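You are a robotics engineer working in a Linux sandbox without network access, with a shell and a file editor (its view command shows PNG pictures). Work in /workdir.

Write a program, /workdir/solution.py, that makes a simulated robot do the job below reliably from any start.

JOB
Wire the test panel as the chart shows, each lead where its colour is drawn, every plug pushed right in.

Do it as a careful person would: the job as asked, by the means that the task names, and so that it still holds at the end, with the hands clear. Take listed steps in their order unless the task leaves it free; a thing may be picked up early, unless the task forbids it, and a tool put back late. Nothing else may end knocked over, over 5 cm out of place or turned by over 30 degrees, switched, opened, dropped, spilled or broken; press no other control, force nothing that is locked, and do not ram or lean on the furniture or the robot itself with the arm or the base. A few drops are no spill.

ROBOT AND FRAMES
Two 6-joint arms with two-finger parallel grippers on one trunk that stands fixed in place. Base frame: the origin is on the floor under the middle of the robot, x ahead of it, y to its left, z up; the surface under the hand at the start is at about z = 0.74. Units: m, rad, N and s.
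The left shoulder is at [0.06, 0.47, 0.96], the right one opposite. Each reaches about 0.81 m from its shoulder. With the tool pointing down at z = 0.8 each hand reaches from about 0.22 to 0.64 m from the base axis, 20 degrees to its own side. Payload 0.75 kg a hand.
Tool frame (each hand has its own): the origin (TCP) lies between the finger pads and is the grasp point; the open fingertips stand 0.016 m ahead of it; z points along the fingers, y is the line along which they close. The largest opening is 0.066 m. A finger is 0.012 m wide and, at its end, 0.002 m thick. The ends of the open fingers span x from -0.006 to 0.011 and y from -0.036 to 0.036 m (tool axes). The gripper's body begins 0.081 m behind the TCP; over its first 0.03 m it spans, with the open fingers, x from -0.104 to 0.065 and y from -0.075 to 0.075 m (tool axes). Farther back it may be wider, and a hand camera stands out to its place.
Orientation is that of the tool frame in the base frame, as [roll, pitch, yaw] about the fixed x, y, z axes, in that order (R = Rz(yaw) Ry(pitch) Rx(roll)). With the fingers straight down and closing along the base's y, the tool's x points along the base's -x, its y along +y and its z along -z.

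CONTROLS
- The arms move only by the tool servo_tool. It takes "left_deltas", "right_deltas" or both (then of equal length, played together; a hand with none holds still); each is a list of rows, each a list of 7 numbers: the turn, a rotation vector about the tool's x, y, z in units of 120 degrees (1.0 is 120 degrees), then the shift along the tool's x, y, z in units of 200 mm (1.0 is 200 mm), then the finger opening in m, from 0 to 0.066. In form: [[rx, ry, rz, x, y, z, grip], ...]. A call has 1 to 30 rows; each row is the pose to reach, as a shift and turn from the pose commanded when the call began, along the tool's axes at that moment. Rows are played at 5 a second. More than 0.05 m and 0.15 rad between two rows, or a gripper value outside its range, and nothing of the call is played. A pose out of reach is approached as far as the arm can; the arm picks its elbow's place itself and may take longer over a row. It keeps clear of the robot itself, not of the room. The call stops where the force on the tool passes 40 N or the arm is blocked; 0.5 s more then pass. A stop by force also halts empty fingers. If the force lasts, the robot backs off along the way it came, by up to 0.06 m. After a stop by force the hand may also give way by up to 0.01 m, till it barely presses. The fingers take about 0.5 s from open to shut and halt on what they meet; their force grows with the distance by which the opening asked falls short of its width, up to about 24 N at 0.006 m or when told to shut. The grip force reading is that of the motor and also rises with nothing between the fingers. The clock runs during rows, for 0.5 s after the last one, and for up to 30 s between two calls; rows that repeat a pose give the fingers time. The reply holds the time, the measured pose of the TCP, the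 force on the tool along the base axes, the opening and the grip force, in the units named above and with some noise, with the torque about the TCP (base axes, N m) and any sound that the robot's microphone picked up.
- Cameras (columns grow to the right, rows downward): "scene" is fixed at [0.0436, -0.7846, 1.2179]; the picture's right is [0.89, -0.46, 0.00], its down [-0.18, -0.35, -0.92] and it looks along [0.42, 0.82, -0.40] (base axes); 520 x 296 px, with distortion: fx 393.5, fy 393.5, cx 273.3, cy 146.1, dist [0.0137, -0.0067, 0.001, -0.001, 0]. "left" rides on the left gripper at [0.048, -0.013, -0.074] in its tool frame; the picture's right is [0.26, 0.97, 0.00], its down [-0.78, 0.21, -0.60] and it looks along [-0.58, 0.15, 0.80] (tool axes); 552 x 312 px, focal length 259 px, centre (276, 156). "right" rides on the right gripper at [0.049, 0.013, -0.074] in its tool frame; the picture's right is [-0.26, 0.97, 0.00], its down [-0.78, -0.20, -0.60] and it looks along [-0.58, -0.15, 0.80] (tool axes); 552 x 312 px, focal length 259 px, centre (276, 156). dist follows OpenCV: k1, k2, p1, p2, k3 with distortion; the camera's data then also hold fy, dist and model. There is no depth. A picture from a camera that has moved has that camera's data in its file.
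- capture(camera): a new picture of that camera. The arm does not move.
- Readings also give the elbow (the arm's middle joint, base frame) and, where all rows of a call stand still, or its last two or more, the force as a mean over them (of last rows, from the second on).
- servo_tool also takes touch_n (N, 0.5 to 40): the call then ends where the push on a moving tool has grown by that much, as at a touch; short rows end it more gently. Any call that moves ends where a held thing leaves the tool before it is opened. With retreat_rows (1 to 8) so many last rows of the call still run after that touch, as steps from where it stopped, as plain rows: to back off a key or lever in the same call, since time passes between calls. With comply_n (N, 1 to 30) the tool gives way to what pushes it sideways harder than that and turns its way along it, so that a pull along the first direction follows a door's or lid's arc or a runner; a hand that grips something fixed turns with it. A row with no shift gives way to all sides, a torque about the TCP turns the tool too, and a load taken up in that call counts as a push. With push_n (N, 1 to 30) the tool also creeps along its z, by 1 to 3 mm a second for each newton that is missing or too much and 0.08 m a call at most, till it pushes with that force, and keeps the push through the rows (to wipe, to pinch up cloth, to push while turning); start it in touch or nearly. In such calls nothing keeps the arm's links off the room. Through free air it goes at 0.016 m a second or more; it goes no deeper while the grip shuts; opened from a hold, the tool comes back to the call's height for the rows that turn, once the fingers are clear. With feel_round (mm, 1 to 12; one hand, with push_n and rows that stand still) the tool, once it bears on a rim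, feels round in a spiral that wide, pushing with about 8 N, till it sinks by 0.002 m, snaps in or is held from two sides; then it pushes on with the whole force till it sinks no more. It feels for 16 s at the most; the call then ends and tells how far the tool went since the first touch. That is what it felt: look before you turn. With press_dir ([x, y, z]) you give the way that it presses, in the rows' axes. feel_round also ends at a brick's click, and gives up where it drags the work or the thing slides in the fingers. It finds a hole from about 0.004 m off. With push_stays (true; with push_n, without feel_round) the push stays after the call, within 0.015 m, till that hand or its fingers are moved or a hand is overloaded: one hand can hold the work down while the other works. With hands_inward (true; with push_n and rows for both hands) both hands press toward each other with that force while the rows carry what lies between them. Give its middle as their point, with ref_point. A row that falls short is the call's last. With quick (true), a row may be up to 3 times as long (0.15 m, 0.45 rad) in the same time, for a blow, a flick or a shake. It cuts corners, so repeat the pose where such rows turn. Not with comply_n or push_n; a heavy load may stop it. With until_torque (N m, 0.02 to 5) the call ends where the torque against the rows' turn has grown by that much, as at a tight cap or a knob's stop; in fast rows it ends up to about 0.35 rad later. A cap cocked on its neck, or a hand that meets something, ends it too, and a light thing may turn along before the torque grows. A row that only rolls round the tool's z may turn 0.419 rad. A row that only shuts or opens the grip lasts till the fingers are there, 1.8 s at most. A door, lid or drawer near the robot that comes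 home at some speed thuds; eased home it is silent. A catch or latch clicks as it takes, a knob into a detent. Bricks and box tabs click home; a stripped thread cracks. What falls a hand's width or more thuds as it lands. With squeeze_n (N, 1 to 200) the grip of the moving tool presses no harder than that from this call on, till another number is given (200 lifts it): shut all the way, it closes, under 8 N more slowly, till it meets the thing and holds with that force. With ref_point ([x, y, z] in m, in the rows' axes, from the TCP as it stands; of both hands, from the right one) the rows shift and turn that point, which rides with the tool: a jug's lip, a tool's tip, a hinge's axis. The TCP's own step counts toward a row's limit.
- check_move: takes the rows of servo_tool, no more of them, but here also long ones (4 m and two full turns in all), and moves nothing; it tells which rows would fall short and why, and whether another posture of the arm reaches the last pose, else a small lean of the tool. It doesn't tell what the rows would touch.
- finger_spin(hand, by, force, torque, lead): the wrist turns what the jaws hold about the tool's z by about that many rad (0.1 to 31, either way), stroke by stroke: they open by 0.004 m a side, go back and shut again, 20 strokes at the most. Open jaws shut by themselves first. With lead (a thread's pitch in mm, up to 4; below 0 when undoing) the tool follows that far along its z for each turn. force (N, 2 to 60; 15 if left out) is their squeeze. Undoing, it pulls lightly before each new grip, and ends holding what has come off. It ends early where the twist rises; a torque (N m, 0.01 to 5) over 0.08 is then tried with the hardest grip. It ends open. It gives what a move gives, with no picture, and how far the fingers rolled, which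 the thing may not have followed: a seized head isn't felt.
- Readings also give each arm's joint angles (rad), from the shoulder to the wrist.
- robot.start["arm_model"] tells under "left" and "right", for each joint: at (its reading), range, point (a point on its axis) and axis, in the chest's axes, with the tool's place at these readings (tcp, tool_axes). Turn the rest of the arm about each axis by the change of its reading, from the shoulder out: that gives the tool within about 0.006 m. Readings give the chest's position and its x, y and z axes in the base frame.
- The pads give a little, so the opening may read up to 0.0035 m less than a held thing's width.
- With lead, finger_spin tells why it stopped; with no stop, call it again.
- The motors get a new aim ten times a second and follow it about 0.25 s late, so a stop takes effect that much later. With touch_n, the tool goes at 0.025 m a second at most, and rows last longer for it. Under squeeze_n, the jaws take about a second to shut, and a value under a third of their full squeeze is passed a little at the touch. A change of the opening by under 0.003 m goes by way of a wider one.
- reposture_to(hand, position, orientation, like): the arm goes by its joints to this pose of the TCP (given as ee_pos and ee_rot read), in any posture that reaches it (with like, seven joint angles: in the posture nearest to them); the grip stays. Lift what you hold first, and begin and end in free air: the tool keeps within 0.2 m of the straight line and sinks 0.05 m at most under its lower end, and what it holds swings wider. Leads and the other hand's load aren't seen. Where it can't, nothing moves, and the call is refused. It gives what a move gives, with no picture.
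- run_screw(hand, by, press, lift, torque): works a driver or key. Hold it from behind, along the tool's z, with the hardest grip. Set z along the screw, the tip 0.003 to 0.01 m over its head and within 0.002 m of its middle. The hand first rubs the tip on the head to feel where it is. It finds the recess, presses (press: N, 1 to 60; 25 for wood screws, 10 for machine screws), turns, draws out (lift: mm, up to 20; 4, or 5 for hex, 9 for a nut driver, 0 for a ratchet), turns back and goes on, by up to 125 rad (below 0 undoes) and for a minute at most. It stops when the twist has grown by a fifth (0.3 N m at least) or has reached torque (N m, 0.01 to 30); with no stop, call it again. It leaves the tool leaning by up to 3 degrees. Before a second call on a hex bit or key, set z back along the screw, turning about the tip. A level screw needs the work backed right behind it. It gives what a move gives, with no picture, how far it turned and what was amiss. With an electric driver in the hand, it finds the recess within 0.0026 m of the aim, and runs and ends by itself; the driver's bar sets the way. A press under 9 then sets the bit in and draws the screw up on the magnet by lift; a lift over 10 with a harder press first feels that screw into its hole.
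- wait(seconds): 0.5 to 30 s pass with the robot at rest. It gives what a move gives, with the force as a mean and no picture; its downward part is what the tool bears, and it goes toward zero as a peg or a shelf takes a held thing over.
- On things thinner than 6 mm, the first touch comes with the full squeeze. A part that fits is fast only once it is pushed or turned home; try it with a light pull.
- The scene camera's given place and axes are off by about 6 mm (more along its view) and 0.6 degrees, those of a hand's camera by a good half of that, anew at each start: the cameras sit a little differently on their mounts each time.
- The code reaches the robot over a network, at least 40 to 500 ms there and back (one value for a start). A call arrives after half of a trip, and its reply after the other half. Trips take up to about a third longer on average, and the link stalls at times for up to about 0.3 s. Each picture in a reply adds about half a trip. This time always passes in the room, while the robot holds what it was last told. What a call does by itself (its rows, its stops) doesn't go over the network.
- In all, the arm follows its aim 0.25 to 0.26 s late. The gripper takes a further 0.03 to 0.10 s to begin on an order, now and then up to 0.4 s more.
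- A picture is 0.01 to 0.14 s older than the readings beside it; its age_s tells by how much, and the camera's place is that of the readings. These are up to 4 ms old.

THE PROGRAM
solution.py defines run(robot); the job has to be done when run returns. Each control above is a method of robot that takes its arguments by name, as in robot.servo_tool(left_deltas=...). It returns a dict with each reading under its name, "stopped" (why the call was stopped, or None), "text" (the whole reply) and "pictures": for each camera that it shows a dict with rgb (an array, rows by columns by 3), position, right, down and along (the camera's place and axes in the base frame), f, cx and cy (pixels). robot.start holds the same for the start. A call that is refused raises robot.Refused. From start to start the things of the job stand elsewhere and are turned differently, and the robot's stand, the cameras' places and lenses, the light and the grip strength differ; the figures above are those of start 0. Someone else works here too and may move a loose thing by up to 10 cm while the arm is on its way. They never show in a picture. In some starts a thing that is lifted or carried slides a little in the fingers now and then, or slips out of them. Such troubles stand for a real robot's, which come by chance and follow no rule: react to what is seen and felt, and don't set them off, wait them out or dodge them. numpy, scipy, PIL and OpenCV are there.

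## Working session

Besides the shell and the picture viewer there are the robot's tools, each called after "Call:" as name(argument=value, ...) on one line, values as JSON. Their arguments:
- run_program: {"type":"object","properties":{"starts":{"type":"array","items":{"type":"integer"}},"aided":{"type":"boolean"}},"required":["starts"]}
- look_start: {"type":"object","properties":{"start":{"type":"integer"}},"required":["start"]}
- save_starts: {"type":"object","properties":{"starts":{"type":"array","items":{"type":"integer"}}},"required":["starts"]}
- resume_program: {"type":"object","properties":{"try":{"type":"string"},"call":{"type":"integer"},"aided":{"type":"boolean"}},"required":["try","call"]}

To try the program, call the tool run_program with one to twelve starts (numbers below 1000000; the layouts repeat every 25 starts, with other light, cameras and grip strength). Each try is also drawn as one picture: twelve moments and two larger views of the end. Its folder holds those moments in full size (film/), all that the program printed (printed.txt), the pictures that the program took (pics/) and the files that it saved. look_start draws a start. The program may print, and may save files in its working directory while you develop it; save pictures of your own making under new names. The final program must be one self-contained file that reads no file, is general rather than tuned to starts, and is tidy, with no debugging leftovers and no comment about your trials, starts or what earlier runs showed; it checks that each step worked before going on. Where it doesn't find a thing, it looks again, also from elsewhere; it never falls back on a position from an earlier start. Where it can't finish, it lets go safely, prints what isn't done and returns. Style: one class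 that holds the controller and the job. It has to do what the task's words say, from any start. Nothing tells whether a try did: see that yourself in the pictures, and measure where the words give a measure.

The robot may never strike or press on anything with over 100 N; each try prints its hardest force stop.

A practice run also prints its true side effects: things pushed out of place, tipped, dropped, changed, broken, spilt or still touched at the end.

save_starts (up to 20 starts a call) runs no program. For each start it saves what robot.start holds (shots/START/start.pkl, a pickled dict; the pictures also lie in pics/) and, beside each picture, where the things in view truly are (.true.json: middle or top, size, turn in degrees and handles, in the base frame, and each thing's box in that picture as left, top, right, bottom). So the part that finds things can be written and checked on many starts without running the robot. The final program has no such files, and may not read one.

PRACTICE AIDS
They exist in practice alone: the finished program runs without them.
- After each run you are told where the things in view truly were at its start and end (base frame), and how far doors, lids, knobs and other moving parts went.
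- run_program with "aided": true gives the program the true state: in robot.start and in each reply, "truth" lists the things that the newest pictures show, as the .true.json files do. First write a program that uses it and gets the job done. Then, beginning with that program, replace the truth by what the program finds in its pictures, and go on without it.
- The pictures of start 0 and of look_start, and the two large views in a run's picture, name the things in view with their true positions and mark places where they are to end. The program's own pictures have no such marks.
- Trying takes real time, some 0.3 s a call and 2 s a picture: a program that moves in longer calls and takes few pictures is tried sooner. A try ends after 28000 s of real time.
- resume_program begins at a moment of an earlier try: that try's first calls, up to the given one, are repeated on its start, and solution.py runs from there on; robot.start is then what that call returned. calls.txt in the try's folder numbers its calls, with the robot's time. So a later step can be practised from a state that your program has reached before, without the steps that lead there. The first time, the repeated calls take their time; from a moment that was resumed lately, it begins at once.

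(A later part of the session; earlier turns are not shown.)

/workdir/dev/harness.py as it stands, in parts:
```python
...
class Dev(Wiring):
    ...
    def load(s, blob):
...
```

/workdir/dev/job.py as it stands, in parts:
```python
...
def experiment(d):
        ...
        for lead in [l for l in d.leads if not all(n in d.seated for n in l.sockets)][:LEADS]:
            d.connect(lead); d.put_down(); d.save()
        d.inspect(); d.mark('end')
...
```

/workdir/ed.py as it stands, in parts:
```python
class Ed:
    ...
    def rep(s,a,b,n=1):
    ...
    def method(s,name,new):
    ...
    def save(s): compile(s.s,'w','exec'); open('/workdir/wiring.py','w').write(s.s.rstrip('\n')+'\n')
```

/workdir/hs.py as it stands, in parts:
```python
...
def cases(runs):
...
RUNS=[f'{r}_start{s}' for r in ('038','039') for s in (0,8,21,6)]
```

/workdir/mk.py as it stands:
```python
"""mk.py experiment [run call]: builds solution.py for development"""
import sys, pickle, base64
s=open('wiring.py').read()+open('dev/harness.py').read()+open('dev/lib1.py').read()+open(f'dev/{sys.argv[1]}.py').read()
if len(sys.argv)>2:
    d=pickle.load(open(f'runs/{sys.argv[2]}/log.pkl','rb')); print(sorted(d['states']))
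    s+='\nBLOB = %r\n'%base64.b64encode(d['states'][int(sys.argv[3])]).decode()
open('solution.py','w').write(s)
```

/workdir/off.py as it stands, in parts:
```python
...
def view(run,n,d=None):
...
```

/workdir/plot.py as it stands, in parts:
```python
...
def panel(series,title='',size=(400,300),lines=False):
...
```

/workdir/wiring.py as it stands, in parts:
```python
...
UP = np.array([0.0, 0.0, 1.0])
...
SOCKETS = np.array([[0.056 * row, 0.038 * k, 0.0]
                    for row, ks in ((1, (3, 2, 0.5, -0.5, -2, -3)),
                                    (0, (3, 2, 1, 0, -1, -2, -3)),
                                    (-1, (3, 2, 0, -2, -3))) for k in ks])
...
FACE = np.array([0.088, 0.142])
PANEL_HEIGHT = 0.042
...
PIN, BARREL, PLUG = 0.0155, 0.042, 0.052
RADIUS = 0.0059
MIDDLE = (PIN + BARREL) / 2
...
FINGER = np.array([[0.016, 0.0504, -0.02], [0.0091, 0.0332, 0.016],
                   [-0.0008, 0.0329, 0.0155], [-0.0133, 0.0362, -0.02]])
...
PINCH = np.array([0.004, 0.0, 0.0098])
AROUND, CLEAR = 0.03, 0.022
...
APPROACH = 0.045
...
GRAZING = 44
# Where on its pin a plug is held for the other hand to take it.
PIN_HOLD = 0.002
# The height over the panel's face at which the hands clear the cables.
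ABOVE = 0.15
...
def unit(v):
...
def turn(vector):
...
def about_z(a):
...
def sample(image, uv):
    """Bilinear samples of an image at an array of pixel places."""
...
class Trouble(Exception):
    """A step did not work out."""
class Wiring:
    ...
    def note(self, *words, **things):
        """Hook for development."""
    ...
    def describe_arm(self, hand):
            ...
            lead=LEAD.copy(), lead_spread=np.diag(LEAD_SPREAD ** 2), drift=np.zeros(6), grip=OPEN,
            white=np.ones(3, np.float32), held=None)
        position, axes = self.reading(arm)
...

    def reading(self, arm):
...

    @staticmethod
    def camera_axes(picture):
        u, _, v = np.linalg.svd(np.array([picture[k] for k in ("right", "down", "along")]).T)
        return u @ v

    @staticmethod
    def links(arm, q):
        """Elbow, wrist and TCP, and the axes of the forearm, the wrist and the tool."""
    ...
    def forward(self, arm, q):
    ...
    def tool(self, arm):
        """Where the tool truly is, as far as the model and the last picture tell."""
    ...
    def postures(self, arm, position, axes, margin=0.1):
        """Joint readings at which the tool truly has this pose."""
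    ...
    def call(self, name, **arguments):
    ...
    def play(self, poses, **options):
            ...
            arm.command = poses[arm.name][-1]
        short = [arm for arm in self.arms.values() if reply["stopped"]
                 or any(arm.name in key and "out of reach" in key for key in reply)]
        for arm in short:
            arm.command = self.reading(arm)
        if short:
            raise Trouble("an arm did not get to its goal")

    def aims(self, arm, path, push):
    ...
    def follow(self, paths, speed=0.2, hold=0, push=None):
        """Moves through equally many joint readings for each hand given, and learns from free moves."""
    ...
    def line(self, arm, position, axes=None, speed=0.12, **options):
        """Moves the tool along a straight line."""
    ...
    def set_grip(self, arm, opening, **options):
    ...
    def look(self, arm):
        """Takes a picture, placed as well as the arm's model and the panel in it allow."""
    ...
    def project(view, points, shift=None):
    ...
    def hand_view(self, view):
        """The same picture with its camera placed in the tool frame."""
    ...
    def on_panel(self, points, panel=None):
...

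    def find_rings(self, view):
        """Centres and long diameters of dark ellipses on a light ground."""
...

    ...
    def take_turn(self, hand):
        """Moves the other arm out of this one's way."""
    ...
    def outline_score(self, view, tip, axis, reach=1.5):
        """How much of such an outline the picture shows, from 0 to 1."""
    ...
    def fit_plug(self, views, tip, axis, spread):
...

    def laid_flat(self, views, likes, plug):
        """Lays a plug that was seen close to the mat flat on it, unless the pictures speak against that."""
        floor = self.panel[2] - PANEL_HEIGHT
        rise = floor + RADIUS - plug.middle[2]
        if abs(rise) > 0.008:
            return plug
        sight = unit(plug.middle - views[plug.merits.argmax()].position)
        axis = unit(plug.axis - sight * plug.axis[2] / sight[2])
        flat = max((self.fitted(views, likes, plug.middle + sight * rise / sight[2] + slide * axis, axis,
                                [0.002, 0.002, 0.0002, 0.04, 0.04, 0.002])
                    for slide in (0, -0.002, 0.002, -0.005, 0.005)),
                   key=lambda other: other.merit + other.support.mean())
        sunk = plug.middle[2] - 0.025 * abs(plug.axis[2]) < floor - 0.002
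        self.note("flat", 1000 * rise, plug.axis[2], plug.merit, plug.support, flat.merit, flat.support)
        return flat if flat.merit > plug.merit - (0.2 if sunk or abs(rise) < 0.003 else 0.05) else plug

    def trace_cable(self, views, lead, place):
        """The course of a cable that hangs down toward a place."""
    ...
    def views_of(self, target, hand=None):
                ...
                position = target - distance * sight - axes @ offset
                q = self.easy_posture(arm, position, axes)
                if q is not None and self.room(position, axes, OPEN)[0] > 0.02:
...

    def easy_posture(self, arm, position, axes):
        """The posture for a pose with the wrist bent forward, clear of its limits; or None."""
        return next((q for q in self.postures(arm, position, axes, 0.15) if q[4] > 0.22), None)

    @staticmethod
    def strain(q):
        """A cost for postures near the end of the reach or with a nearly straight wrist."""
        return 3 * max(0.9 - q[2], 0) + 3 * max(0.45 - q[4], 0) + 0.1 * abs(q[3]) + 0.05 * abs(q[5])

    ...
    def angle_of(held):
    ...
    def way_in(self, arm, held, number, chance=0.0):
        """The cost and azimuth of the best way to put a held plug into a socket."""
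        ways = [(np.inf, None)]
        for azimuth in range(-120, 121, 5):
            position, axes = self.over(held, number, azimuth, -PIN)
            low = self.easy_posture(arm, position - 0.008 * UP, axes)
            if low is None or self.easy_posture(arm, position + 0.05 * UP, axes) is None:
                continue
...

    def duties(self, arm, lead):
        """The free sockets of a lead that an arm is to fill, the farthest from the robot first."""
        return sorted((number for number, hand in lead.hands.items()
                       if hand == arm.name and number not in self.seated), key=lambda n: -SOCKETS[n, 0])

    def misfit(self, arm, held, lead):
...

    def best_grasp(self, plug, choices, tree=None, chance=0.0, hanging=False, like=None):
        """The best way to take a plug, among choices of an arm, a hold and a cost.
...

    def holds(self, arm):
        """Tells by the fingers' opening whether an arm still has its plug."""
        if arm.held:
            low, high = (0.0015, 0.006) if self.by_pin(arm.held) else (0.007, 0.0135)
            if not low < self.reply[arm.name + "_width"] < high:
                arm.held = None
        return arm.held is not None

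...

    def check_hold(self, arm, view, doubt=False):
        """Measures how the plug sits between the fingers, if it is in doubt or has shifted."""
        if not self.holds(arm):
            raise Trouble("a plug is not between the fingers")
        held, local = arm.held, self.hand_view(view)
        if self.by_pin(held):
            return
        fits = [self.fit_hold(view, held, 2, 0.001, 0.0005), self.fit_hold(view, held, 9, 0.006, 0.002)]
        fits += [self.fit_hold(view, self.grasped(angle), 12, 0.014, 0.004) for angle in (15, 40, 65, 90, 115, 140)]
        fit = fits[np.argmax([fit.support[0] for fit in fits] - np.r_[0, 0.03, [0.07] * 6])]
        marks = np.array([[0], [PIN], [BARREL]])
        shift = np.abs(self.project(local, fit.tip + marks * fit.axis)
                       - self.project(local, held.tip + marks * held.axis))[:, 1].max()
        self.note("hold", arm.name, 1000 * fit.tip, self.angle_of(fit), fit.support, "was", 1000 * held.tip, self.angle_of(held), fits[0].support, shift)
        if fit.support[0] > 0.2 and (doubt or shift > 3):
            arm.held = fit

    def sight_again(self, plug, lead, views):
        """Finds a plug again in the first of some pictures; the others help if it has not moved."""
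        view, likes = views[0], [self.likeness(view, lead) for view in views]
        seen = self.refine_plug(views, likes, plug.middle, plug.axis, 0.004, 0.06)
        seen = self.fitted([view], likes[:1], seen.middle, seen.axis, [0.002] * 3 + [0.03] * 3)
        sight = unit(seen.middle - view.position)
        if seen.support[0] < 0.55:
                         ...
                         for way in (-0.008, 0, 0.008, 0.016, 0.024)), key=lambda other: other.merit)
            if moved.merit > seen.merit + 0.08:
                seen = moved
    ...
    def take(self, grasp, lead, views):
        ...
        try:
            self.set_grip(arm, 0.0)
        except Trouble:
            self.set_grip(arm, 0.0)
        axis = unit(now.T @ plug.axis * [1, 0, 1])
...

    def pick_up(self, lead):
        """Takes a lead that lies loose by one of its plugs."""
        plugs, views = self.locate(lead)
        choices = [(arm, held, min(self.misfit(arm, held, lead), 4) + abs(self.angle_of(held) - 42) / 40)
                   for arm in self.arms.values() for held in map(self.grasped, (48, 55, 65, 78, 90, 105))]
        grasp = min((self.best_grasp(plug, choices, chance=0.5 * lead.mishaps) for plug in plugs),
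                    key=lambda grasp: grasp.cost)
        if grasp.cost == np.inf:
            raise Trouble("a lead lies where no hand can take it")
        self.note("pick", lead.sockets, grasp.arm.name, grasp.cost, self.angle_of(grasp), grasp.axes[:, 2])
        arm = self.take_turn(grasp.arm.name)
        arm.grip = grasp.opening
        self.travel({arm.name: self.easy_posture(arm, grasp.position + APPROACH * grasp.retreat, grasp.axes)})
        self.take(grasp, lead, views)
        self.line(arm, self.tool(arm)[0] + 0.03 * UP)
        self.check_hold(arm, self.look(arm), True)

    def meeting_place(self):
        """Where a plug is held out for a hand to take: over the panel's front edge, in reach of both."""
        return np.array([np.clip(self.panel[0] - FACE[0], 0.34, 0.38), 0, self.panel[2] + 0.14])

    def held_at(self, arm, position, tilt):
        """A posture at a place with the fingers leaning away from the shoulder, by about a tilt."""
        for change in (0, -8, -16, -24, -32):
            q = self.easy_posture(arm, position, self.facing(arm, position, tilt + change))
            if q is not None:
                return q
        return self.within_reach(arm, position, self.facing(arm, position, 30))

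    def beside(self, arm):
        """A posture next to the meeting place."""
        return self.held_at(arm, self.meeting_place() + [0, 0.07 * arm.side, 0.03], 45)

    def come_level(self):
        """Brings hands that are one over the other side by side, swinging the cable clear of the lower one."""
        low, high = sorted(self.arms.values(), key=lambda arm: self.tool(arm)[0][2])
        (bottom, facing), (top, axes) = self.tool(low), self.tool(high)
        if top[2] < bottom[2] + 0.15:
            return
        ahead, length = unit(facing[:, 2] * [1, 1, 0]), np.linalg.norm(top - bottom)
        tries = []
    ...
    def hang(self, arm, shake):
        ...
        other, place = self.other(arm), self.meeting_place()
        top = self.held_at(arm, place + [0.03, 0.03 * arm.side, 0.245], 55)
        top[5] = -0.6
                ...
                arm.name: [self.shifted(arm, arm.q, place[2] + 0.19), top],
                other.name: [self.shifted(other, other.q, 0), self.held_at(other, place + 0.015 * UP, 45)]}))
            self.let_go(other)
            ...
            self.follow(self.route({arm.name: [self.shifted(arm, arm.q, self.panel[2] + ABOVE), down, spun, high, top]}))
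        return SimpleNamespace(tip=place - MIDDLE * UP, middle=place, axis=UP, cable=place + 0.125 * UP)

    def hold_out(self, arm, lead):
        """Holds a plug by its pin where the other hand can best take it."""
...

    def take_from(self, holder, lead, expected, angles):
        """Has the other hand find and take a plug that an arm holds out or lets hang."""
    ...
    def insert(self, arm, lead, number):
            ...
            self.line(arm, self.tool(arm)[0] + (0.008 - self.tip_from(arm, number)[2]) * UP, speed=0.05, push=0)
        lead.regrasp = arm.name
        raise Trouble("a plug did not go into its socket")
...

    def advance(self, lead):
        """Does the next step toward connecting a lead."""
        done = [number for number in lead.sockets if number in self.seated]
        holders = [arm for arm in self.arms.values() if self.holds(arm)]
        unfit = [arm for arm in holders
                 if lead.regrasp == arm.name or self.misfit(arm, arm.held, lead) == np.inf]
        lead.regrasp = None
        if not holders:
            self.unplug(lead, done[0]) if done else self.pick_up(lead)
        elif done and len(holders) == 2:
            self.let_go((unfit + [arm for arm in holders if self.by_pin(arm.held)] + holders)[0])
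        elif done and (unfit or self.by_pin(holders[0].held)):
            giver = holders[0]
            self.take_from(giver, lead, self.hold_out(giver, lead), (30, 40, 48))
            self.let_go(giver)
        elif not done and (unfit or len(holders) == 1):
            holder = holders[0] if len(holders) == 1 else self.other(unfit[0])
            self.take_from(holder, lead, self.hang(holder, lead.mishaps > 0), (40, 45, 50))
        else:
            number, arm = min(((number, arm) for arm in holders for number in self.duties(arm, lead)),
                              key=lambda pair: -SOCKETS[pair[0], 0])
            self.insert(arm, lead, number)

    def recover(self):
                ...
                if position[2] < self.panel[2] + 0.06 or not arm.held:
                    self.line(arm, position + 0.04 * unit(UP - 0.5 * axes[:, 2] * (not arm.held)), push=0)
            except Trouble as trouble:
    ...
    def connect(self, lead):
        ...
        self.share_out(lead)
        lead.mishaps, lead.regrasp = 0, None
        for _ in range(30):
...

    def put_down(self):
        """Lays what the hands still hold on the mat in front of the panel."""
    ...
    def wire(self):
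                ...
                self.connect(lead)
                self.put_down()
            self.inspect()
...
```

View /workdir/v/a.png

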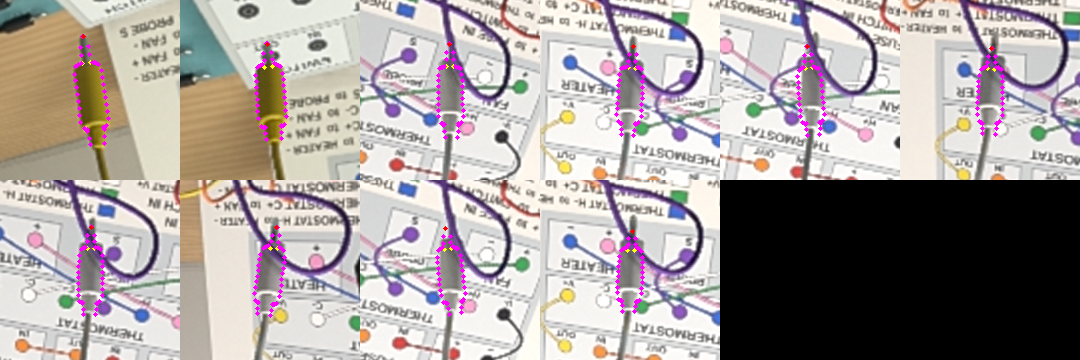

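```bash
cd /workdir && cat > t.py <<'E'
from ed import Ed
e=Ed()
e.rep('''        merits = self.plug_merit(views, likes, middles, axes).mean(axis=0) + 0.1 * axes[:, 2]
        plugs = []
        for _ in range(5):
''','''        merits = self.plug_merit(views, likes, middles, axes).mean(axis=0) + 0.1 * axes[:, 2]
        plugs = [self.refine_plug(views, likes, middles[(merits * (axes[:, 2] == 1)).argmax()], UP, 0.005, 0.08)]
        for _ in range(4):
''')
e.rep("key=lambda plug: plug.merit + 2 * plug.support.mean() + 0.2 * plug.axis[2])","key=lambda plug: plug.merit + 2 * plug.support.mean() - 0.5 * np.arccos(plug.axis[2]))")
e.method('fit_hold','''
    def hold_tone(self, view, tips, axes, colour):
        """How much of the barrel of plugs, placed in the tool frame, has a colour in a picture."""
        aside = unit(np.cross(axes, view.position - tips))
        spots = np.array(list(product(np.linspace(PIN + 0.002, BARREL - 0.002, 6), (-0.003, 0, 0.003))))
        points = tips[:, None] + spots[:, :1] * axes[:, None] + spots[:, 1:] * aside[:, None]
        pixels = sample(view.smooth, self.project(view, points)) / view.arm.white
        return np.exp(-(self.colour_gap(pixels, colour, 0.15) / 0.13) ** 2).mean(axis=1)

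    def fit_hold(self, view, held, swing, slide, depth):
        """The hold that best fits a picture, among those swung, slid and set deeper from a given one."""
        shares = np.array(list(product(*(np.linspace(-1, 1, count) for count in (7, 25, 5)))))
        angles = np.radians(self.angle_of(held) + swing * shares[:, 0])
        axes = -np.c_[np.sin(angles), 0 * angles, np.cos(angles)]
        along = (PINCH - held.tip) @ held.axis
        tips = (held.tip + along * held.axis + (slide * shares[:, 1:2] - along) * axes
                + depth * shares[:, 2:] * np.cross(axes, [0, 1, 0]))
        local, colour = self.hand_view(view), view.arm.lead_colour
        best = (self.outline_score(local, tips, axes, 1.0) + 0.4 * self.hold_tone(local, tips, axes, colour)
                - 0.02 * np.abs(shares).sum(axis=1)).argmax()
        fit = self.fit_plug([local], tips[best], axes[best], np.diag([0.001, 0.0004, 0.001, 0.035, 0.015, 0.035]) ** 2)
        fit.tone = self.hold_tone(local, fit.tip[None], fit.axis[None], colour)[0]
        fit.merit = fit.support[0] + 0.4 * fit.tone
        return fit
''')
e.save()
E
python t.py && cat > t2.py <<'E'
from hs import *
import pickle
rows=[]
for d,G,run,n,m,lead in cases(RUNS):
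    h=m['arm'].held
    if h is None or d.by_pin(h) or not 0.007<m['opening']<0.0135: continue
    v=view(run,n,d); v.arm.lead_colour=lead.colour
    fits=[d.fit_hold(v,h,2,0.001,0.0005),d.fit_hold(v,h,9,0.006,0.002)]+[d.fit_hold(v,d.grasped(a),12,0.014,0.004) for a in (15,40,65,90,115,140,160)]
    rows.append((run,n,lead.sockets,d.angle_of(h),[(d.angle_of(f),f.support[0],f.tone,f.merit,(G['PINCH']-f.tip)@f.axis,np.cross(G['PINCH']-f.tip,f.axis)[1]) for f in fits]))
pickle.dump(rows,open('v/holds.pkl','wb'))
E
time python t2.py; cat > t.py <<'E'
import pickle,numpy as np
rows=pickle.load(open('v/holds.pkl','rb'))
ok=[]
for run,n,k,a,f in rows:
    f=np.array(f); i=(f[:,3]-np.r_[0,0.03,[0.07]*7]).argmax()
    if abs(f[i,0]-a)>7 or f[i,3]<0.66: print(run[:3],run[9:],n,k,'was %.0f (%.2f,%.2f)'%(a,f[0,1],f[0,2]),'-> %.0f (%.2f,%.2f) m%.2f al%.0f dep%.0f'%(*f[i,:4],1000*f[i,4],1000*f[i,5]))
    else: ok.append(np.r_[f[i],np.max(f[np.abs(f[:,0]-f[i,0])>15,3])-f[i,3]])
print(len(ok),np.percentile(ok,[0,5,50,95,100],axis=0).round(3))
E
python t.py
```

```text
038 0 67 (5, 12) was 48 (0.42,0.59) -> 49 (0.42,0.59) m0.65 al26 dep3
038 0 121 (5, 12) was 53 (0.39,0.88) -> 39 (0.48,0.83) m0.81 al26 dep0
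038 0 186 (0, 6) was 49 (0.46,1.00) -> 57 (0.50,1.00) m0.89 al25 dep3
038 0 270 (3, 4) was 49 (0.21,0.90) -> 86 (0.30,0.91) m0.66 al34 dep-4
038 8 185 (0, 6) was 49 (0.46,0.99) -> 60 (0.56,0.99) m0.96 al26 dep3
038 8 299 (3, 4) was 26 (0.27,0.77) -> 44 (0.44,0.78) m0.75 al29 dep2
038 8 313 (3, 4) was 43 (0.46,0.84) -> 53 (0.50,0.85) m0.84 al28 dep1
038 8 519 (9, 15) was 49 (0.15,0.60) -> 153 (0.30,0.96) m0.68 al23 dep-2
038 8 521 (9, 15) was 55 (0.14,0.62) -> 153 (0.38,0.97) m0.76 al23 dep-2
038 8 532 (9, 15) was 55 (0.28,0.74) -> 120 (0.28,0.95) m0.66 al25 dep5
038 8 535 (9, 15) was 55 (0.30,0.76) -> 56 (0.30,0.76) m0.61 al29 dep7
038 8 546 (9, 15) was 55 (0.26,0.74) -> 132 (0.26,0.95) m0.64 al25 dep0
038 8 549 (9, 15) was 55 (0.25,0.75) -> 132 (0.25,0.95) m0.63 al25 dep0
038 8 560 (9, 15) was 55 (0.26,0.74) -> 132 (0.29,0.95) m0.67 al26 dep0
038 8 563 (9, 15) was 55 (0.28,0.74) -> 56 (0.28,0.74) m0.58 al29 dep7
038 8 574 (9, 15) was 55 (0.22,0.75) -> 116 (0.30,0.92) m0.67 al25 dep5
038 21 82 (5, 12) was 54 (0.47,0.75) -> 65 (0.66,0.75) m0.96 al29 dep-0
039 0 67 (5, 12) was 48 (0.43,0.57) -> 48 (0.43,0.57) m0.66 al27 dep3
039 0 184 (0, 6) was 47 (0.48,0.82) -> 39 (0.60,0.88) m0.95 al34 dep1
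039 0 193 (0, 6) was 48 (0.45,0.99) -> 57 (0.52,0.99) m0.92 al25 dep2
039 0 399 (9, 15) was 49 (0.44,0.96) -> 64 (0.53,0.96) m0.91 al27 dep2
039 0 401 (9, 15) was 49 (0.37,0.96) -> 58 (0.54,0.97) m0.93 al26 dep2
039 0 587 (11, 14) was 42 (0.22,0.98) -> 90 (0.33,0.94) m0.70 al38 dep4
039 0 593 (11, 14) was 48 (0.35,0.68) -> 49 (0.35,0.68) m0.62 al29 dep5
039 0 599 (11, 14) was 49 (0.20,0.40) -> 49 (0.27,0.40) m0.43 al26 dep6
039 8 289 (3, 4) was 36 (0.14,0.90) -> 26 (0.28,0.93) m0.65 al36 dep2
039 21 195 (1, 2) was 37 (0.22,0.42) -> 164 (0.21,0.86) m0.56 al16 dep4
039 21 197 (1, 2) was 69 (0.25,0.29) -> 16 (0.32,0.60) m0.57 al43 dep-0
039 21 203 (1, 2) was 69 (0.27,0.30) -> 144 (0.26,0.85) m0.60 al36 dep4
039 21 206 (1, 2) was 69 (0.32,0.11) -> 156 (0.23,0.59) m0.47 al28 dep4
039 21 208 (1, 2) was 69 (0.28,0.15) -> 154 (0.24,0.78) m0.55 al16 dep4
039 21 210 (1, 2) was 69 (0.31,0.10) -> 157 (0.28,0.56) m0.50 al27 dep4
039 21 212 (1, 2) was 69 (0.32,0.37) -> 144 (0.29,0.85) m0.63 al26 dep4
039 21 215 (1, 2) was 23 (0.17,0.27) -> 123 (0.36,0.29) m0.48 al26 dep2
039 6 187 (3, 4) was 44 (0.43,0.89) -> 52 (0.47,0.90) m0.83 al32 dep2
039 6 237 (1, 2) was 50 (0.50,0.92) -> 57 (0.57,0.91) m0.94 al30 dep0
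039 6 328 (0, 6) was 49 (0.46,0.98) -> 59 (0.56,0.98) m0.95 al28 dep2
039 6 436 (7, 16) was 53 (0.34,0.86) -> 41 (0.48,0.90) m0.84 al28 dep0
039 6 531 (8, 17) was 82 (0.39,0.11) -> 83 (0.39,0.11) m0.44 al31 dep-1
039 6 534 (8, 17) was 82 (0.41,0.00) -> 82 (0.41,0.00) m0.41 al31 dep-1
039 6 536 (8, 17) was 82 (0.32,0.00) -> 7 (0.44,0.00) m0.44 al40 dep-2
257 [[ 3.5182e+01  3.4500e-01  4.2600e-01  6.6900e-01  2.4000e-02 -2.0000e-03
  -4.0700e-01]
 [ 3.7521e+01  4.0900e-01  6.2200e-01  7.3300e-01  2.6000e-02 -1.0000e-03
  -3.2100e-01]
 [ 4.9463e+01  5.3000e-01  8.5900e-01  8.6400e-01  2.8000e-02  1.0000e-03
  -1.9400e-01]
 [ 6.4643e+01  6.3500e-01  9.9200e-01  9.7900e-01  3.2000e-02  4.0000e-03
  -4.7000e-02]
 [ 8.9672e+01  6.9100e-01  9.9700e-01  1.0720e+00  4.0000e-02  6.0000e-03
   3.4000e-02]]
real	1m48.201s
user	1m47.195s
sys	0m1.192s
```

```bash
cd /workdir && cat > t.py <<'E'
from ed import Ed
e=Ed()
e.rep('''# Where on its pin a plug is held for the other hand to take it.
PIN_HOLD = 0.002
''','''# The range of that angle in which a plug can be put into a socket.
USABLE = (20, 63)
''')
e.rep("white=np.ones(3, np.float32), held=None)","white=np.ones(3, np.float32), held=None, colour=None)")
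e.rep("view.arm.lead_colour","view.arm.colour")
e.rep('''        short = [arm for arm in self.arms.values() if reply["stopped"]
                 or any(arm.name in key and "out of reach" in key for key in reply)]
        for arm in short:
            arm.command = self.reading(arm)
        if short:
            raise Trouble("an arm did not get to its goal")
''','''        if reply["stopped"]:
            for arm in self.arms.values():
                arm.command = self.reading(arm)
            raise Trouble("an arm was stopped")
        if any("out of reach" in key for key in reply):
            for arm in arms:
                self.settle(arm)
            raise Trouble("an arm did not get to its goal")

    def settle(self, arm):
        """Commands an arm afresh to stay where it is, after a call that ended part way."""
        position, axes = arm.command = self.forward(arm, arm.q + arm.lead[:6])
        self.call("reposture_to", hand=arm.name, position=position.tolist(), like=self.reply[arm.name + "_joint angles"],
                  orientation=Rotation.from_matrix(axes).as_euler("xyz").tolist())
''')
e.method('easy_posture','''
    def easy_posture(self, arm, position, axes):
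        """The posture for a pose with the wrist bent forward, clear of its limits and the trunk; or None."""
        wrist = position - arm.hand * axes[:, 2] - arm.shoulder
        if np.hypot(wrist[0], wrist[2] + 0.11) < 0.14:
            return None
        return next((q for q in self.postures(arm, position, axes, 0.15) if q[4] > 0.22), None)
''')
e.rep('''    def find_rings(self, view):''','''    def floor(self, point):
        """The height of the panel's face or of the mat under a point."""
        local = (point - self.panel[:3]) @ about_z(self.panel[3])
        return self.panel[2] - (0 if (np.abs(local[:2]) < FACE).all() else PANEL_HEIGHT)

    def find_rings(self, view):''')
e.method('laid_flat','''
    def laid_flat(self, views, likes, plug):
        """Lays a plug that was seen close to the mat or the face flat, unless the pictures speak against that."""
        floor = self.floor(plug.middle)
        rise = floor + RADIUS - plug.middle[2]
        if abs(rise) > 0.008:
            return plug
        sight = unit(plug.middle - views[plug.merits.argmax()].position)
        axis = unit(plug.axis - sight * plug.axis[2] / sight[2])
        flat = max((self.fitted(views, likes, plug.middle + sight * rise / sight[2] + slide * axis, axis,
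                                [0.002, 0.002, 0.0002, 0.04, 0.04, 0.002])
                    for slide in (0, -0.002, 0.002, -0.005, 0.005)),
                   key=lambda other: other.merit + other.support.mean())
        sunk = max(floor + 0.001 - plug.middle[2] + 0.025 * abs(plug.axis[2]), 0)
        self.note("flat", 1000 * rise, plug.axis[2], plug.merit, plug.support, flat.merit, flat.support)
        return flat if flat.merit > plug.merit - (0.2 if abs(rise) < 0.003 else 0.05) - 50 * sunk else plug
''')
e.method('grasped','''
    @staticmethod
    def grasped(angle):
        """A plug in the tool frame, its pin turned from the fingers toward the camera by an angle."""
        axis = -np.array([np.sin(np.radians(angle)), 0, np.cos(np.radians(angle))])
        return SimpleNamespace(tip=PINCH - MIDDLE * axis, axis=axis)
''')
e.method('by_pin','')
e.rep('''        ways = [(np.inf, None)]
        for azimuth in range(-120, 121, 5):
''','''        ways = [(np.inf, None)]
        if not USABLE[0] < self.angle_of(held) < USABLE[1] or abs((PINCH - held.tip) @ held.axis - 0.031) > 0.011:
            return ways[0]
        for azimuth in range(-120, 121, 5):
''')
e.method('duties','''
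    def duties(self, arm, lead):
        """The free sockets of a lead that an arm is to fill."""
        return [number for number, hand in lead.hands.items() if hand == arm.name and number not in self.seated]
''')
e.method('misfit','''
    def choices(self, arm, lead, angles):
        """Holds by which an arm may take a plug, each with the cost of going on from it."""
        holds, numbers = [self.grasped(angle) for angle in angles], self.duties(arm, lead)
        return [(arm, held, min([4] + [self.way_in(arm, held, number)[0] for number in numbers])
                 + abs(angle - 44) / 45) for held, angle in zip(holds, angles)]
''')
e.method('best_grasp','''
    def best_grasp(self, plug, choices, tree=None, chance=0.0, like=None):
        """The best way to take a plug, among choices of an arm, a hold and a cost.

        If the plug hangs from the other hand, the tree holds that hand's points.
        """
        grasps, hanging = [SimpleNamespace(cost=np.inf)], tree is not None
        across = unit(np.cross(plug.axis, [1, 0.02, 0.03] if abs(plug.axis[2]) > 0.7 else UP))
        for (arm, held, cost), slant, roll in product(choices, (0, -0.2, 0.2, -0.4, 0.4) if hanging else (0,),
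                                                      np.radians(range(0, 360, 10))):
            axis, opening = unit(held.axis + [0, slant, 0]), AROUND + 0.015 * abs(slant)
            inner, outer = unit(UP - axis * axis[2]), turn(roll * plug.axis) @ across
            axes = np.array([plug.axis, outer, np.cross(plug.axis, outer)]).T @ [axis, inner, np.cross(axis, inner)]
            position, ahead = plug.middle - axes @ PINCH, axes[:, 2]
            retreat = -ahead if hanging else unit(UP - ahead)
            q = self.easy_posture(arm, position, axes) if ahead[2] < 0.3 else None
            if q is None or self.easy_posture(arm, position + APPROACH * retreat, axes) is None:
                continue
            room, crowding = self.room(position + 0.002 * UP, axes, opening)
            if room < -0.002:
                continue
            total = (cost + self.strain(q) + 0.5 * crowding + 500 * max(0.001 - room, 0) + 3 * axes[2, 1] ** 2
                     + 1.5 * slant ** 2 + chance * self.random.random())
            if hanging:
                total += (2 * max(0.3 - ahead[0], 0) + 60 * max(0.025 - self.cable_room(arm, plug, position, axes), 0)
                          + 60 * max(0.05 - self.gap(tree, position - 0.012 * ahead, axes, opening), 0)
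                          - 2.2 * axes[2, 1] ** 2 + (0 if like is None else 1.5 - np.trace(axes.T @ like) / 2))
            grasps.append(SimpleNamespace(cost=total, arm=arm, plug=plug, axis=axis, axes=axes,
                                          position=position, retreat=retreat, opening=opening))
        return min(grasps, key=lambda grasp: grasp.cost)
''')
e.method('holds','''
    def holds(self, arm):
        """Tells by the fingers' opening whether an arm still has its plug."""
        if not 0.007 < self.reply[arm.name + "_width"] < 0.0135:
            arm.held = None
        return arm.held is not None
''')
e.method('check_hold','''
    def check_hold(self, arm, view, doubt=False):
        """Measures how the plug sits between the fingers, if it is in doubt or has shifted."""
        if not self.holds(arm):
            raise Trouble("a plug is not between the fingers")
        held, local = arm.held, self.hand_view(view)

        def shift(first, second):
            rows = [self.project(local, plug.tip + np.array([[0], [PIN], [BARREL]]) * plug.axis)[:, 1]
                    for plug in (first, second)]
            return np.abs(rows[0] - rows[1]).max()

        fits = [self.fit_hold(view, held, 2, 0.001, 0.0005)]
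        if fits[0].merit < 0.85:
            fits.append(self.fit_hold(view, held, 9, 0.006, 0.002))
        if fits[-1].merit < 0.8:
            fits += [self.fit_hold(view, self.grasped(angle), 12, 0.014, 0.004) for angle in range(15, 166, 25)]
        best = max(fits, key=lambda fit: fit.merit - 0.07 * (fit is not fits[0]))
        fit = min((fit for fit in fits if shift(fit, best) < 3), key=lambda fit: -fit.axis @ held.axis)
        self.note("hold", arm.name, 1000 * fit.tip, self.angle_of(fit), fit.support, fit.tone, "was", 1000 * held.tip, self.angle_of(held), fits[0].merit, shift(fit, held))
        if fit.support[0] > 0.2 and fit.tone > 0.5 and (doubt or shift(fit, held) > 3):
            arm.held = fit
''')
e.rep('''            if moved.merit > seen.merit + 0.08:''','''            if moved.merit > seen.merit + 0.05 and moved.support[0] > seen.support[0] + 0.1:''')
e.method('take','''
    def take(self, grasp, plug, lead):
        """Grasps a plug just seen from a few centimetres off, looking at it again on the way."""
        arm, axes = grasp.arm, grasp.axes
        floor = self.floor(plug.middle)
        lying = plug.middle[2] < floor + 0.025
        for distance, tolerance in ((0.015, 0), (0, 0), (0, 0.002), (0, 0.003), (0, 0.004)):
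            before = plug
            if not distance:
                plug = self.sight_again(plug, lead, [self.look(arm)])
            turned = turn(np.cross(axes @ grasp.axis, plug.axis)) @ axes
            if distance and self.easy_posture(arm, plug.middle - turned @ PINCH, turned) is not None and self.room(
                    plug.middle - turned @ PINCH + 0.002 * UP, turned, grasp.opening)[0] > 0.0005:
                axes = turned
            goal = plug.middle - axes @ PINCH
            goal[2] += max(0, floor + 0.0003 - (goal + axes @ (FINGER[2] * [1, 0, 1]))[2])
            position, now = self.tool(arm)
            miss = now.T @ (goal + axes @ PINCH - position) - PINCH
            self.note("plug", plug.middle, plug.axis, plug.support, plug.merit, 1000 * (plug.middle - before.middle), "miss", 1000 * miss)
            if np.linalg.norm(miss * [1, 0.4, 1]) < tolerance * (1 + 0.8 * lying):
                break
            self.line(arm, goal + distance * grasp.retreat, axes, speed=0.05,
                      push=0 if lying and not distance else None)
        else:
            raise Trouble("the fingers did not get round a plug")
        axis = unit(now.T @ plug.axis * [1, 0, 1])
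        self.shut(arm, SimpleNamespace(tip=now.T @ (plug.middle - position) * [1, 0, 1] - MIDDLE * axis, axis=axis), lead)

    def shut(self, arm, held, lead):
        """Closes the fingers on a plug."""
        try:
            self.set_grip(arm, 0.0)
        except Trouble:
            self.set_grip(arm, 0.0)
        arm.held, arm.colour = held, lead.colour
        if not self.holds(arm):
            raise Trouble("the fingers missed a plug")
''')
e.method('let_go','''
    def let_go(self, arm, opening=CLEAR):
        """Relaxes the arm, opens the fingers a little and draws them back."""
        self.line(arm, self.tool(arm)[0] + 0.001 * UP, push=0)
        self.set_grip(arm, opening)
        arm.held = None
        position, axes = self.tool(arm)
        self.line(arm, position + 0.045 * unit(0.4 * UP - axes[:, 2]), speed=0.08)
''')
e.method('pick_up','''
    def pick_up(self, lead):
        """Takes a plug that lies loose."""
        plugs, views = self.locate(lead)
        choices = [choice for arm in self.arms.values()
                   for choice in self.choices(arm, lead, (48, 55, 65, 78, 90, 105))]
        for _ in range(3):
            grasp = min((self.best_grasp(plug, choices, chance=0.5 * lead.mishaps) for plug in plugs),
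                        key=lambda grasp: grasp.cost - (grasp.cost < np.inf and 3 * grasp.plug.merit))
            if grasp.cost == np.inf:
                raise Trouble("a plug lies where no hand can take it")
            self.note("pick", lead.sockets, grasp.arm.name, grasp.cost, self.angle_of(grasp), grasp.axes[:, 2])
            arm = self.take_turn(grasp.arm.name)
            arm.grip = grasp.opening
            self.travel({arm.name: self.easy_posture(arm, grasp.position + APPROACH * grasp.retreat, grasp.axes)})
            views = [self.look(arm)] + views
            plugs = [self.sight_again(grasp.plug, lead, views)]
            if plugs[0].axis @ grasp.plug.axis > 0.975:
                break
        self.take(grasp, plugs[0], lead)
        self.line(arm, self.tool(arm)[0] + 0.03 * UP)
        self.check_hold(arm, self.look(arm), True)

    def resting_places(self, arm, lead):
        """Yields ways to lay a held plug on the face or the mat: cost, pose, posture, and the plug as it would lie."""
        other, plugs = self.other(arm), self.on_panel(SOCKETS[list(self.seated)])
        anchors = [self.on_panel(SOCKETS[number]) + (PLUG - PIN) * UP for number in lead.sockets if number in self.seated]
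        if other.held:
            anchors.append(self.placed(other.held, *self.tool(other)).rear)
        for x, y in product((-0.155, -0.13, -0.056, -0.028), np.arange(-0.171, 0.18, 0.038)):
            spot = self.on_panel(np.array([x, y, 0]))
            spot[2] = self.floor(spot)
            for tilt, azimuth in product((0, 15, 30, 45), range(0, 360, 20)):
                axes = self.facing(arm, spot, tilt) @ about_z(np.radians(azimuth))
                axis = axes @ arm.held.axis
                level = unit(axis * [1, 1, 0])
                ends = spot + np.array([[-0.01], [0.03], [0.06]]) * level
                if not -0.2 < axis[2] < 0.8 or any(self.floor(end + aside) != spot[2] for end in ends for aside in
                                                   0.015 * np.array([[1, 1, 0], [1, -1, 0], [-1, 1, 0], [-1, -1, 0]])):
                    continue
                position = spot + 0.004 * UP - axes @ arm.held.tip
                position[2] = max(position[2], spot[2] + 0.02)
                q = self.easy_posture(arm, position, axes)
                if q is None or any(np.linalg.norm(anchor - ends[2]) > 0.2 for anchor in anchors):
                    continue
                cost = (self.strain(q) + 1.5 * max(axis[2], 0) + 0.1 * abs(q[5] - arm.q[5])
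                        + sum(0.7 - 0.7 * unit(anchor - ends[2]) @ level for anchor in anchors)
                        + 40 * np.maximum(0.05 - np.linalg.norm((plugs[:, None] - ends)[..., :2], axis=2), 0).sum())
                yield cost, (position, axes), q, SimpleNamespace(middle=spot + RADIUS * UP + MIDDLE * level, axis=level)

    def lay_down(self, arm, lead):
        """Lays the held plug where the hand that is to go on with it can take it."""
        other = self.other(arm)
        choices = self.choices(other if self.duties(other, lead) and not other.held else arm, lead, (48, 55))
        options = []
        for cost, pose, q, plug in sorted(self.resting_places(arm, lead), key=lambda place: place[0]):
            if len(options) < 80 and self.room(*pose, AROUND)[0] > 0.002:
                options.append((cost + min(self.best_grasp(plug, choices).cost, 8)
                                + 0.3 * lead.mishaps * self.random.random(), pose, q, plug))
        if not options:
            raise Trouble("there is no place to lay a plug down")
        cost, (position, axes), q, plug = min(options, key=lambda option: option[0])
        self.note("lay", arm.name, cost, plug.middle, plug.axis, axes[:, 2], axes @ arm.held.axis, len(options))
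        self.come_level()
        if not other.held:
            self.take_turn(arm.name)
        self.travel({arm.name: self.shifted(arm, q, position[2] + 0.03)}, 0.1)
        self.look(arm)
        self.line(arm, position, axes, speed=0.05, push=0)
        self.let_go(arm, AROUND)
        lead.place = plug.middle
''')
e.method('meeting_place','''
    def meeting_place(self):
        """Where a plug hangs for a hand to take it: in front of the panel, in reach of both."""
        return np.array([np.clip(self.panel[0] - FACE[0] - 0.04, 0.32, 0.35), 0, self.panel[2] + 0.16])
''')
e.rep("top = self.held_at(arm, place + [0.03, 0.03 * arm.side, 0.245], 55)","top = self.held_at(arm, place + [0.015, 0.03 * arm.side, 0.248], 55)")
e.rep("self.held_at(other, place + 0.015 * UP, 45)]}))","self.held_at(other, place - 0.012 * UP, 45)]}))")
e.rep('''        return SimpleNamespace(tip=place - MIDDLE * UP, middle=place, axis=UP, cable=place + 0.125 * UP)
''','')
e.method('hold_out','')
e.method('wanted','')
e.method('take_from','''
    def take_hanging(self, holder, lead):
        """Has the other hand find and take the plug that hangs below an arm."""
        arm, place = self.other(holder), self.meeting_place()
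        choices = self.choices(arm, lead, (40, 45, 50, 70, 90, 110))
        tree = self.hand_tree(*self.tool(holder), 2 * RADIUS, holder.held)
        plug = SimpleNamespace(middle=place, axis=UP, cable=place + 0.125 * UP)
        grasp = self.best_grasp(plug, choices[:3], tree, 0.3 * lead.mishaps)
        views = []
        for view, merit in zip(self.views_near(grasp, tree), (None, 0.55, 0.45, 0.4)):
            views.append(view)
            if merit:
                plug = self.find_hanging(views, lead, place)
                self.note("in air", plug.middle, plug.axis, plug.merits, plug.support, "cable", 1000 * (plug.cable - plug.middle))
                if plug.merit > merit and plug.support.mean() > 0.6 * merit:
                    break
        else:
            raise Trouble("a plug was not seen in the air")
        grasp = self.best_grasp(plug, choices, tree, 0.1 * lead.mishaps, grasp.axes)
        if grasp.cost == np.inf:
            raise Trouble("a plug hangs where the other hand cannot take it")
        self.note("air grasp", arm.name, grasp.cost, self.angle_of(grasp), grasp.axis[1], grasp.axes[:, 2], self.cable_room(arm, grasp.plug, grasp.position, grasp.axes))
        arm.grip, arm.drift = grasp.opening, np.zeros(6)
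        stops = [self.easy_posture(arm, grasp.position + (APPROACH + back * np.array([1, 1, 0])) * grasp.retreat,
                                   grasp.axes) for back in (0.05, 0.025, 0)]
        self.follow(self.route({arm.name: [q for q in stops if q is not None]}))
        self.take(grasp, self.sight_again(plug, lead, [self.look(arm)] + views), lead)
        self.check_hold(arm, self.look(arm), True)
''')
e.rep('''            self.set_grip(arm, 0.0)
            arm.held = held
''','''            self.shut(arm, held, self.seated[number])
''')
e.method('advance','''
    def advance(self, lead):
        """Does the next step toward connecting a lead."""
        done = [number for number in lead.sockets if number in self.seated]
        holders = [arm for arm in self.arms.values() if self.holds(arm)]
        jobs = [(number, arm) for arm in holders for number in self.duties(arm, lead)
                if arm.held is not lead.awkward and self.way_in(arm, arm.held, number)[0] < np.inf]
        if done and not holders and lead.searches >= 2:
            self.unplug(lead, done[0])
            lead.searches = 0
        elif not holders:
            lead.searches += bool(done)
            self.pick_up(lead)
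        elif len(done + holders) < 2 or not (done or jobs):
            holder = min(holders, key=lambda arm: len(self.duties(arm, lead)))
            self.hang(holder, lead.mishaps > 0)
            self.take_hanging(holder, lead)
        elif jobs:
            number, arm = max(jobs, key=lambda job: SOCKETS[job[0], 0])
            self.insert(arm, lead, number)
        else:
            self.lay_down(holders[0], lead)
''')
e.rep("lead.regrasp = arm.name","lead.awkward = arm.held")
e.rep("lead.mishaps, lead.regrasp = 0, None","lead.mishaps, lead.searches, lead.awkward = 0, 0, None")
e.method('put_down','''
    def put_down(self, lead):
        """Lays down what the hands still hold of a lead, and opens them."""
        for arm in self.arms.values():
            try:
                if self.holds(arm):
                    self.lay_down(arm, lead)
            except Trouble as trouble:
                self.note(trouble)
        for arm in self.arms.values():
            if arm.grip < CLEAR:
                self.set_grip(arm, CLEAR)
                arm.held = None
''')
e.rep("self.put_down()","self.put_down(lead)")
e.rep('''        self.line(arm, position + 0.04 * unit(UP - 0.5 * axes[:, 2] * (not arm.held)), push=0)''','''        way = UP if arm.held else UP * (position[2] < self.panel[2] + 0.06) - axes[:, 2]
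                    self.line(arm, position + 0.05 * unit(way), push=0)''')
e.save()
E
python t.py && sed -i 's/d.put_down()/d.put_down(lead)/' dev/job.py && grep -n "by_pin\|misfit(\|regrasp\|\.along\|take_from\|wanted(" wiring.py; grep -h " stereo " runs/039*/notes.txt | sed 's/.*\] [0-9.]* \[\([0-9. ]*\)\] moved.*/\1/' | awk '{print $2}' | sort -n | tr '\n' ' '
```

```text
0.1731 0.1813 0.21 0.2339 0.2375 0.2422 0.2432 0.2914 0.2928 0.3133 0.3145 0.3176 0.3177 0.3352 0.3395 0.3671 0.3708 0.3739 0.3757 0.3899 0.3973 0.4033 0.4149 0.4149 0.4243 0.4299 0.4371 0.4396 0.4542 0.4695 0.4697 0.4767 0.4823 0.5081 0.5108 946 964 1290 
```

```bash
cd /workdir && wc -l wiring.py dry.py mk.py dev/job.py dev/harness.py && ls && ls runs | tail -20
```

```text
  2030 wiring.py
    68 dry.py
     7 mk.py
    12 dev/job.py
    70 dev/harness.py
  2187 total
dev
dry.py
ed.py
hs.py
hw.py
lg.py
mk.py
mont.py
off.py
pics
plot.py
runs
shots
solution.py
start0
t.py
t2.py
tr.py
v
wiring.py
035_start21
035_start8
036_start0
036_start2
036_start21
036_start8
037_start0
037_start16
037_start2
037_start21
037_start3
037_start8
038_start0
038_start21
038_start6
038_start8
039_start0
039_start21
039_start6
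039_start8
```

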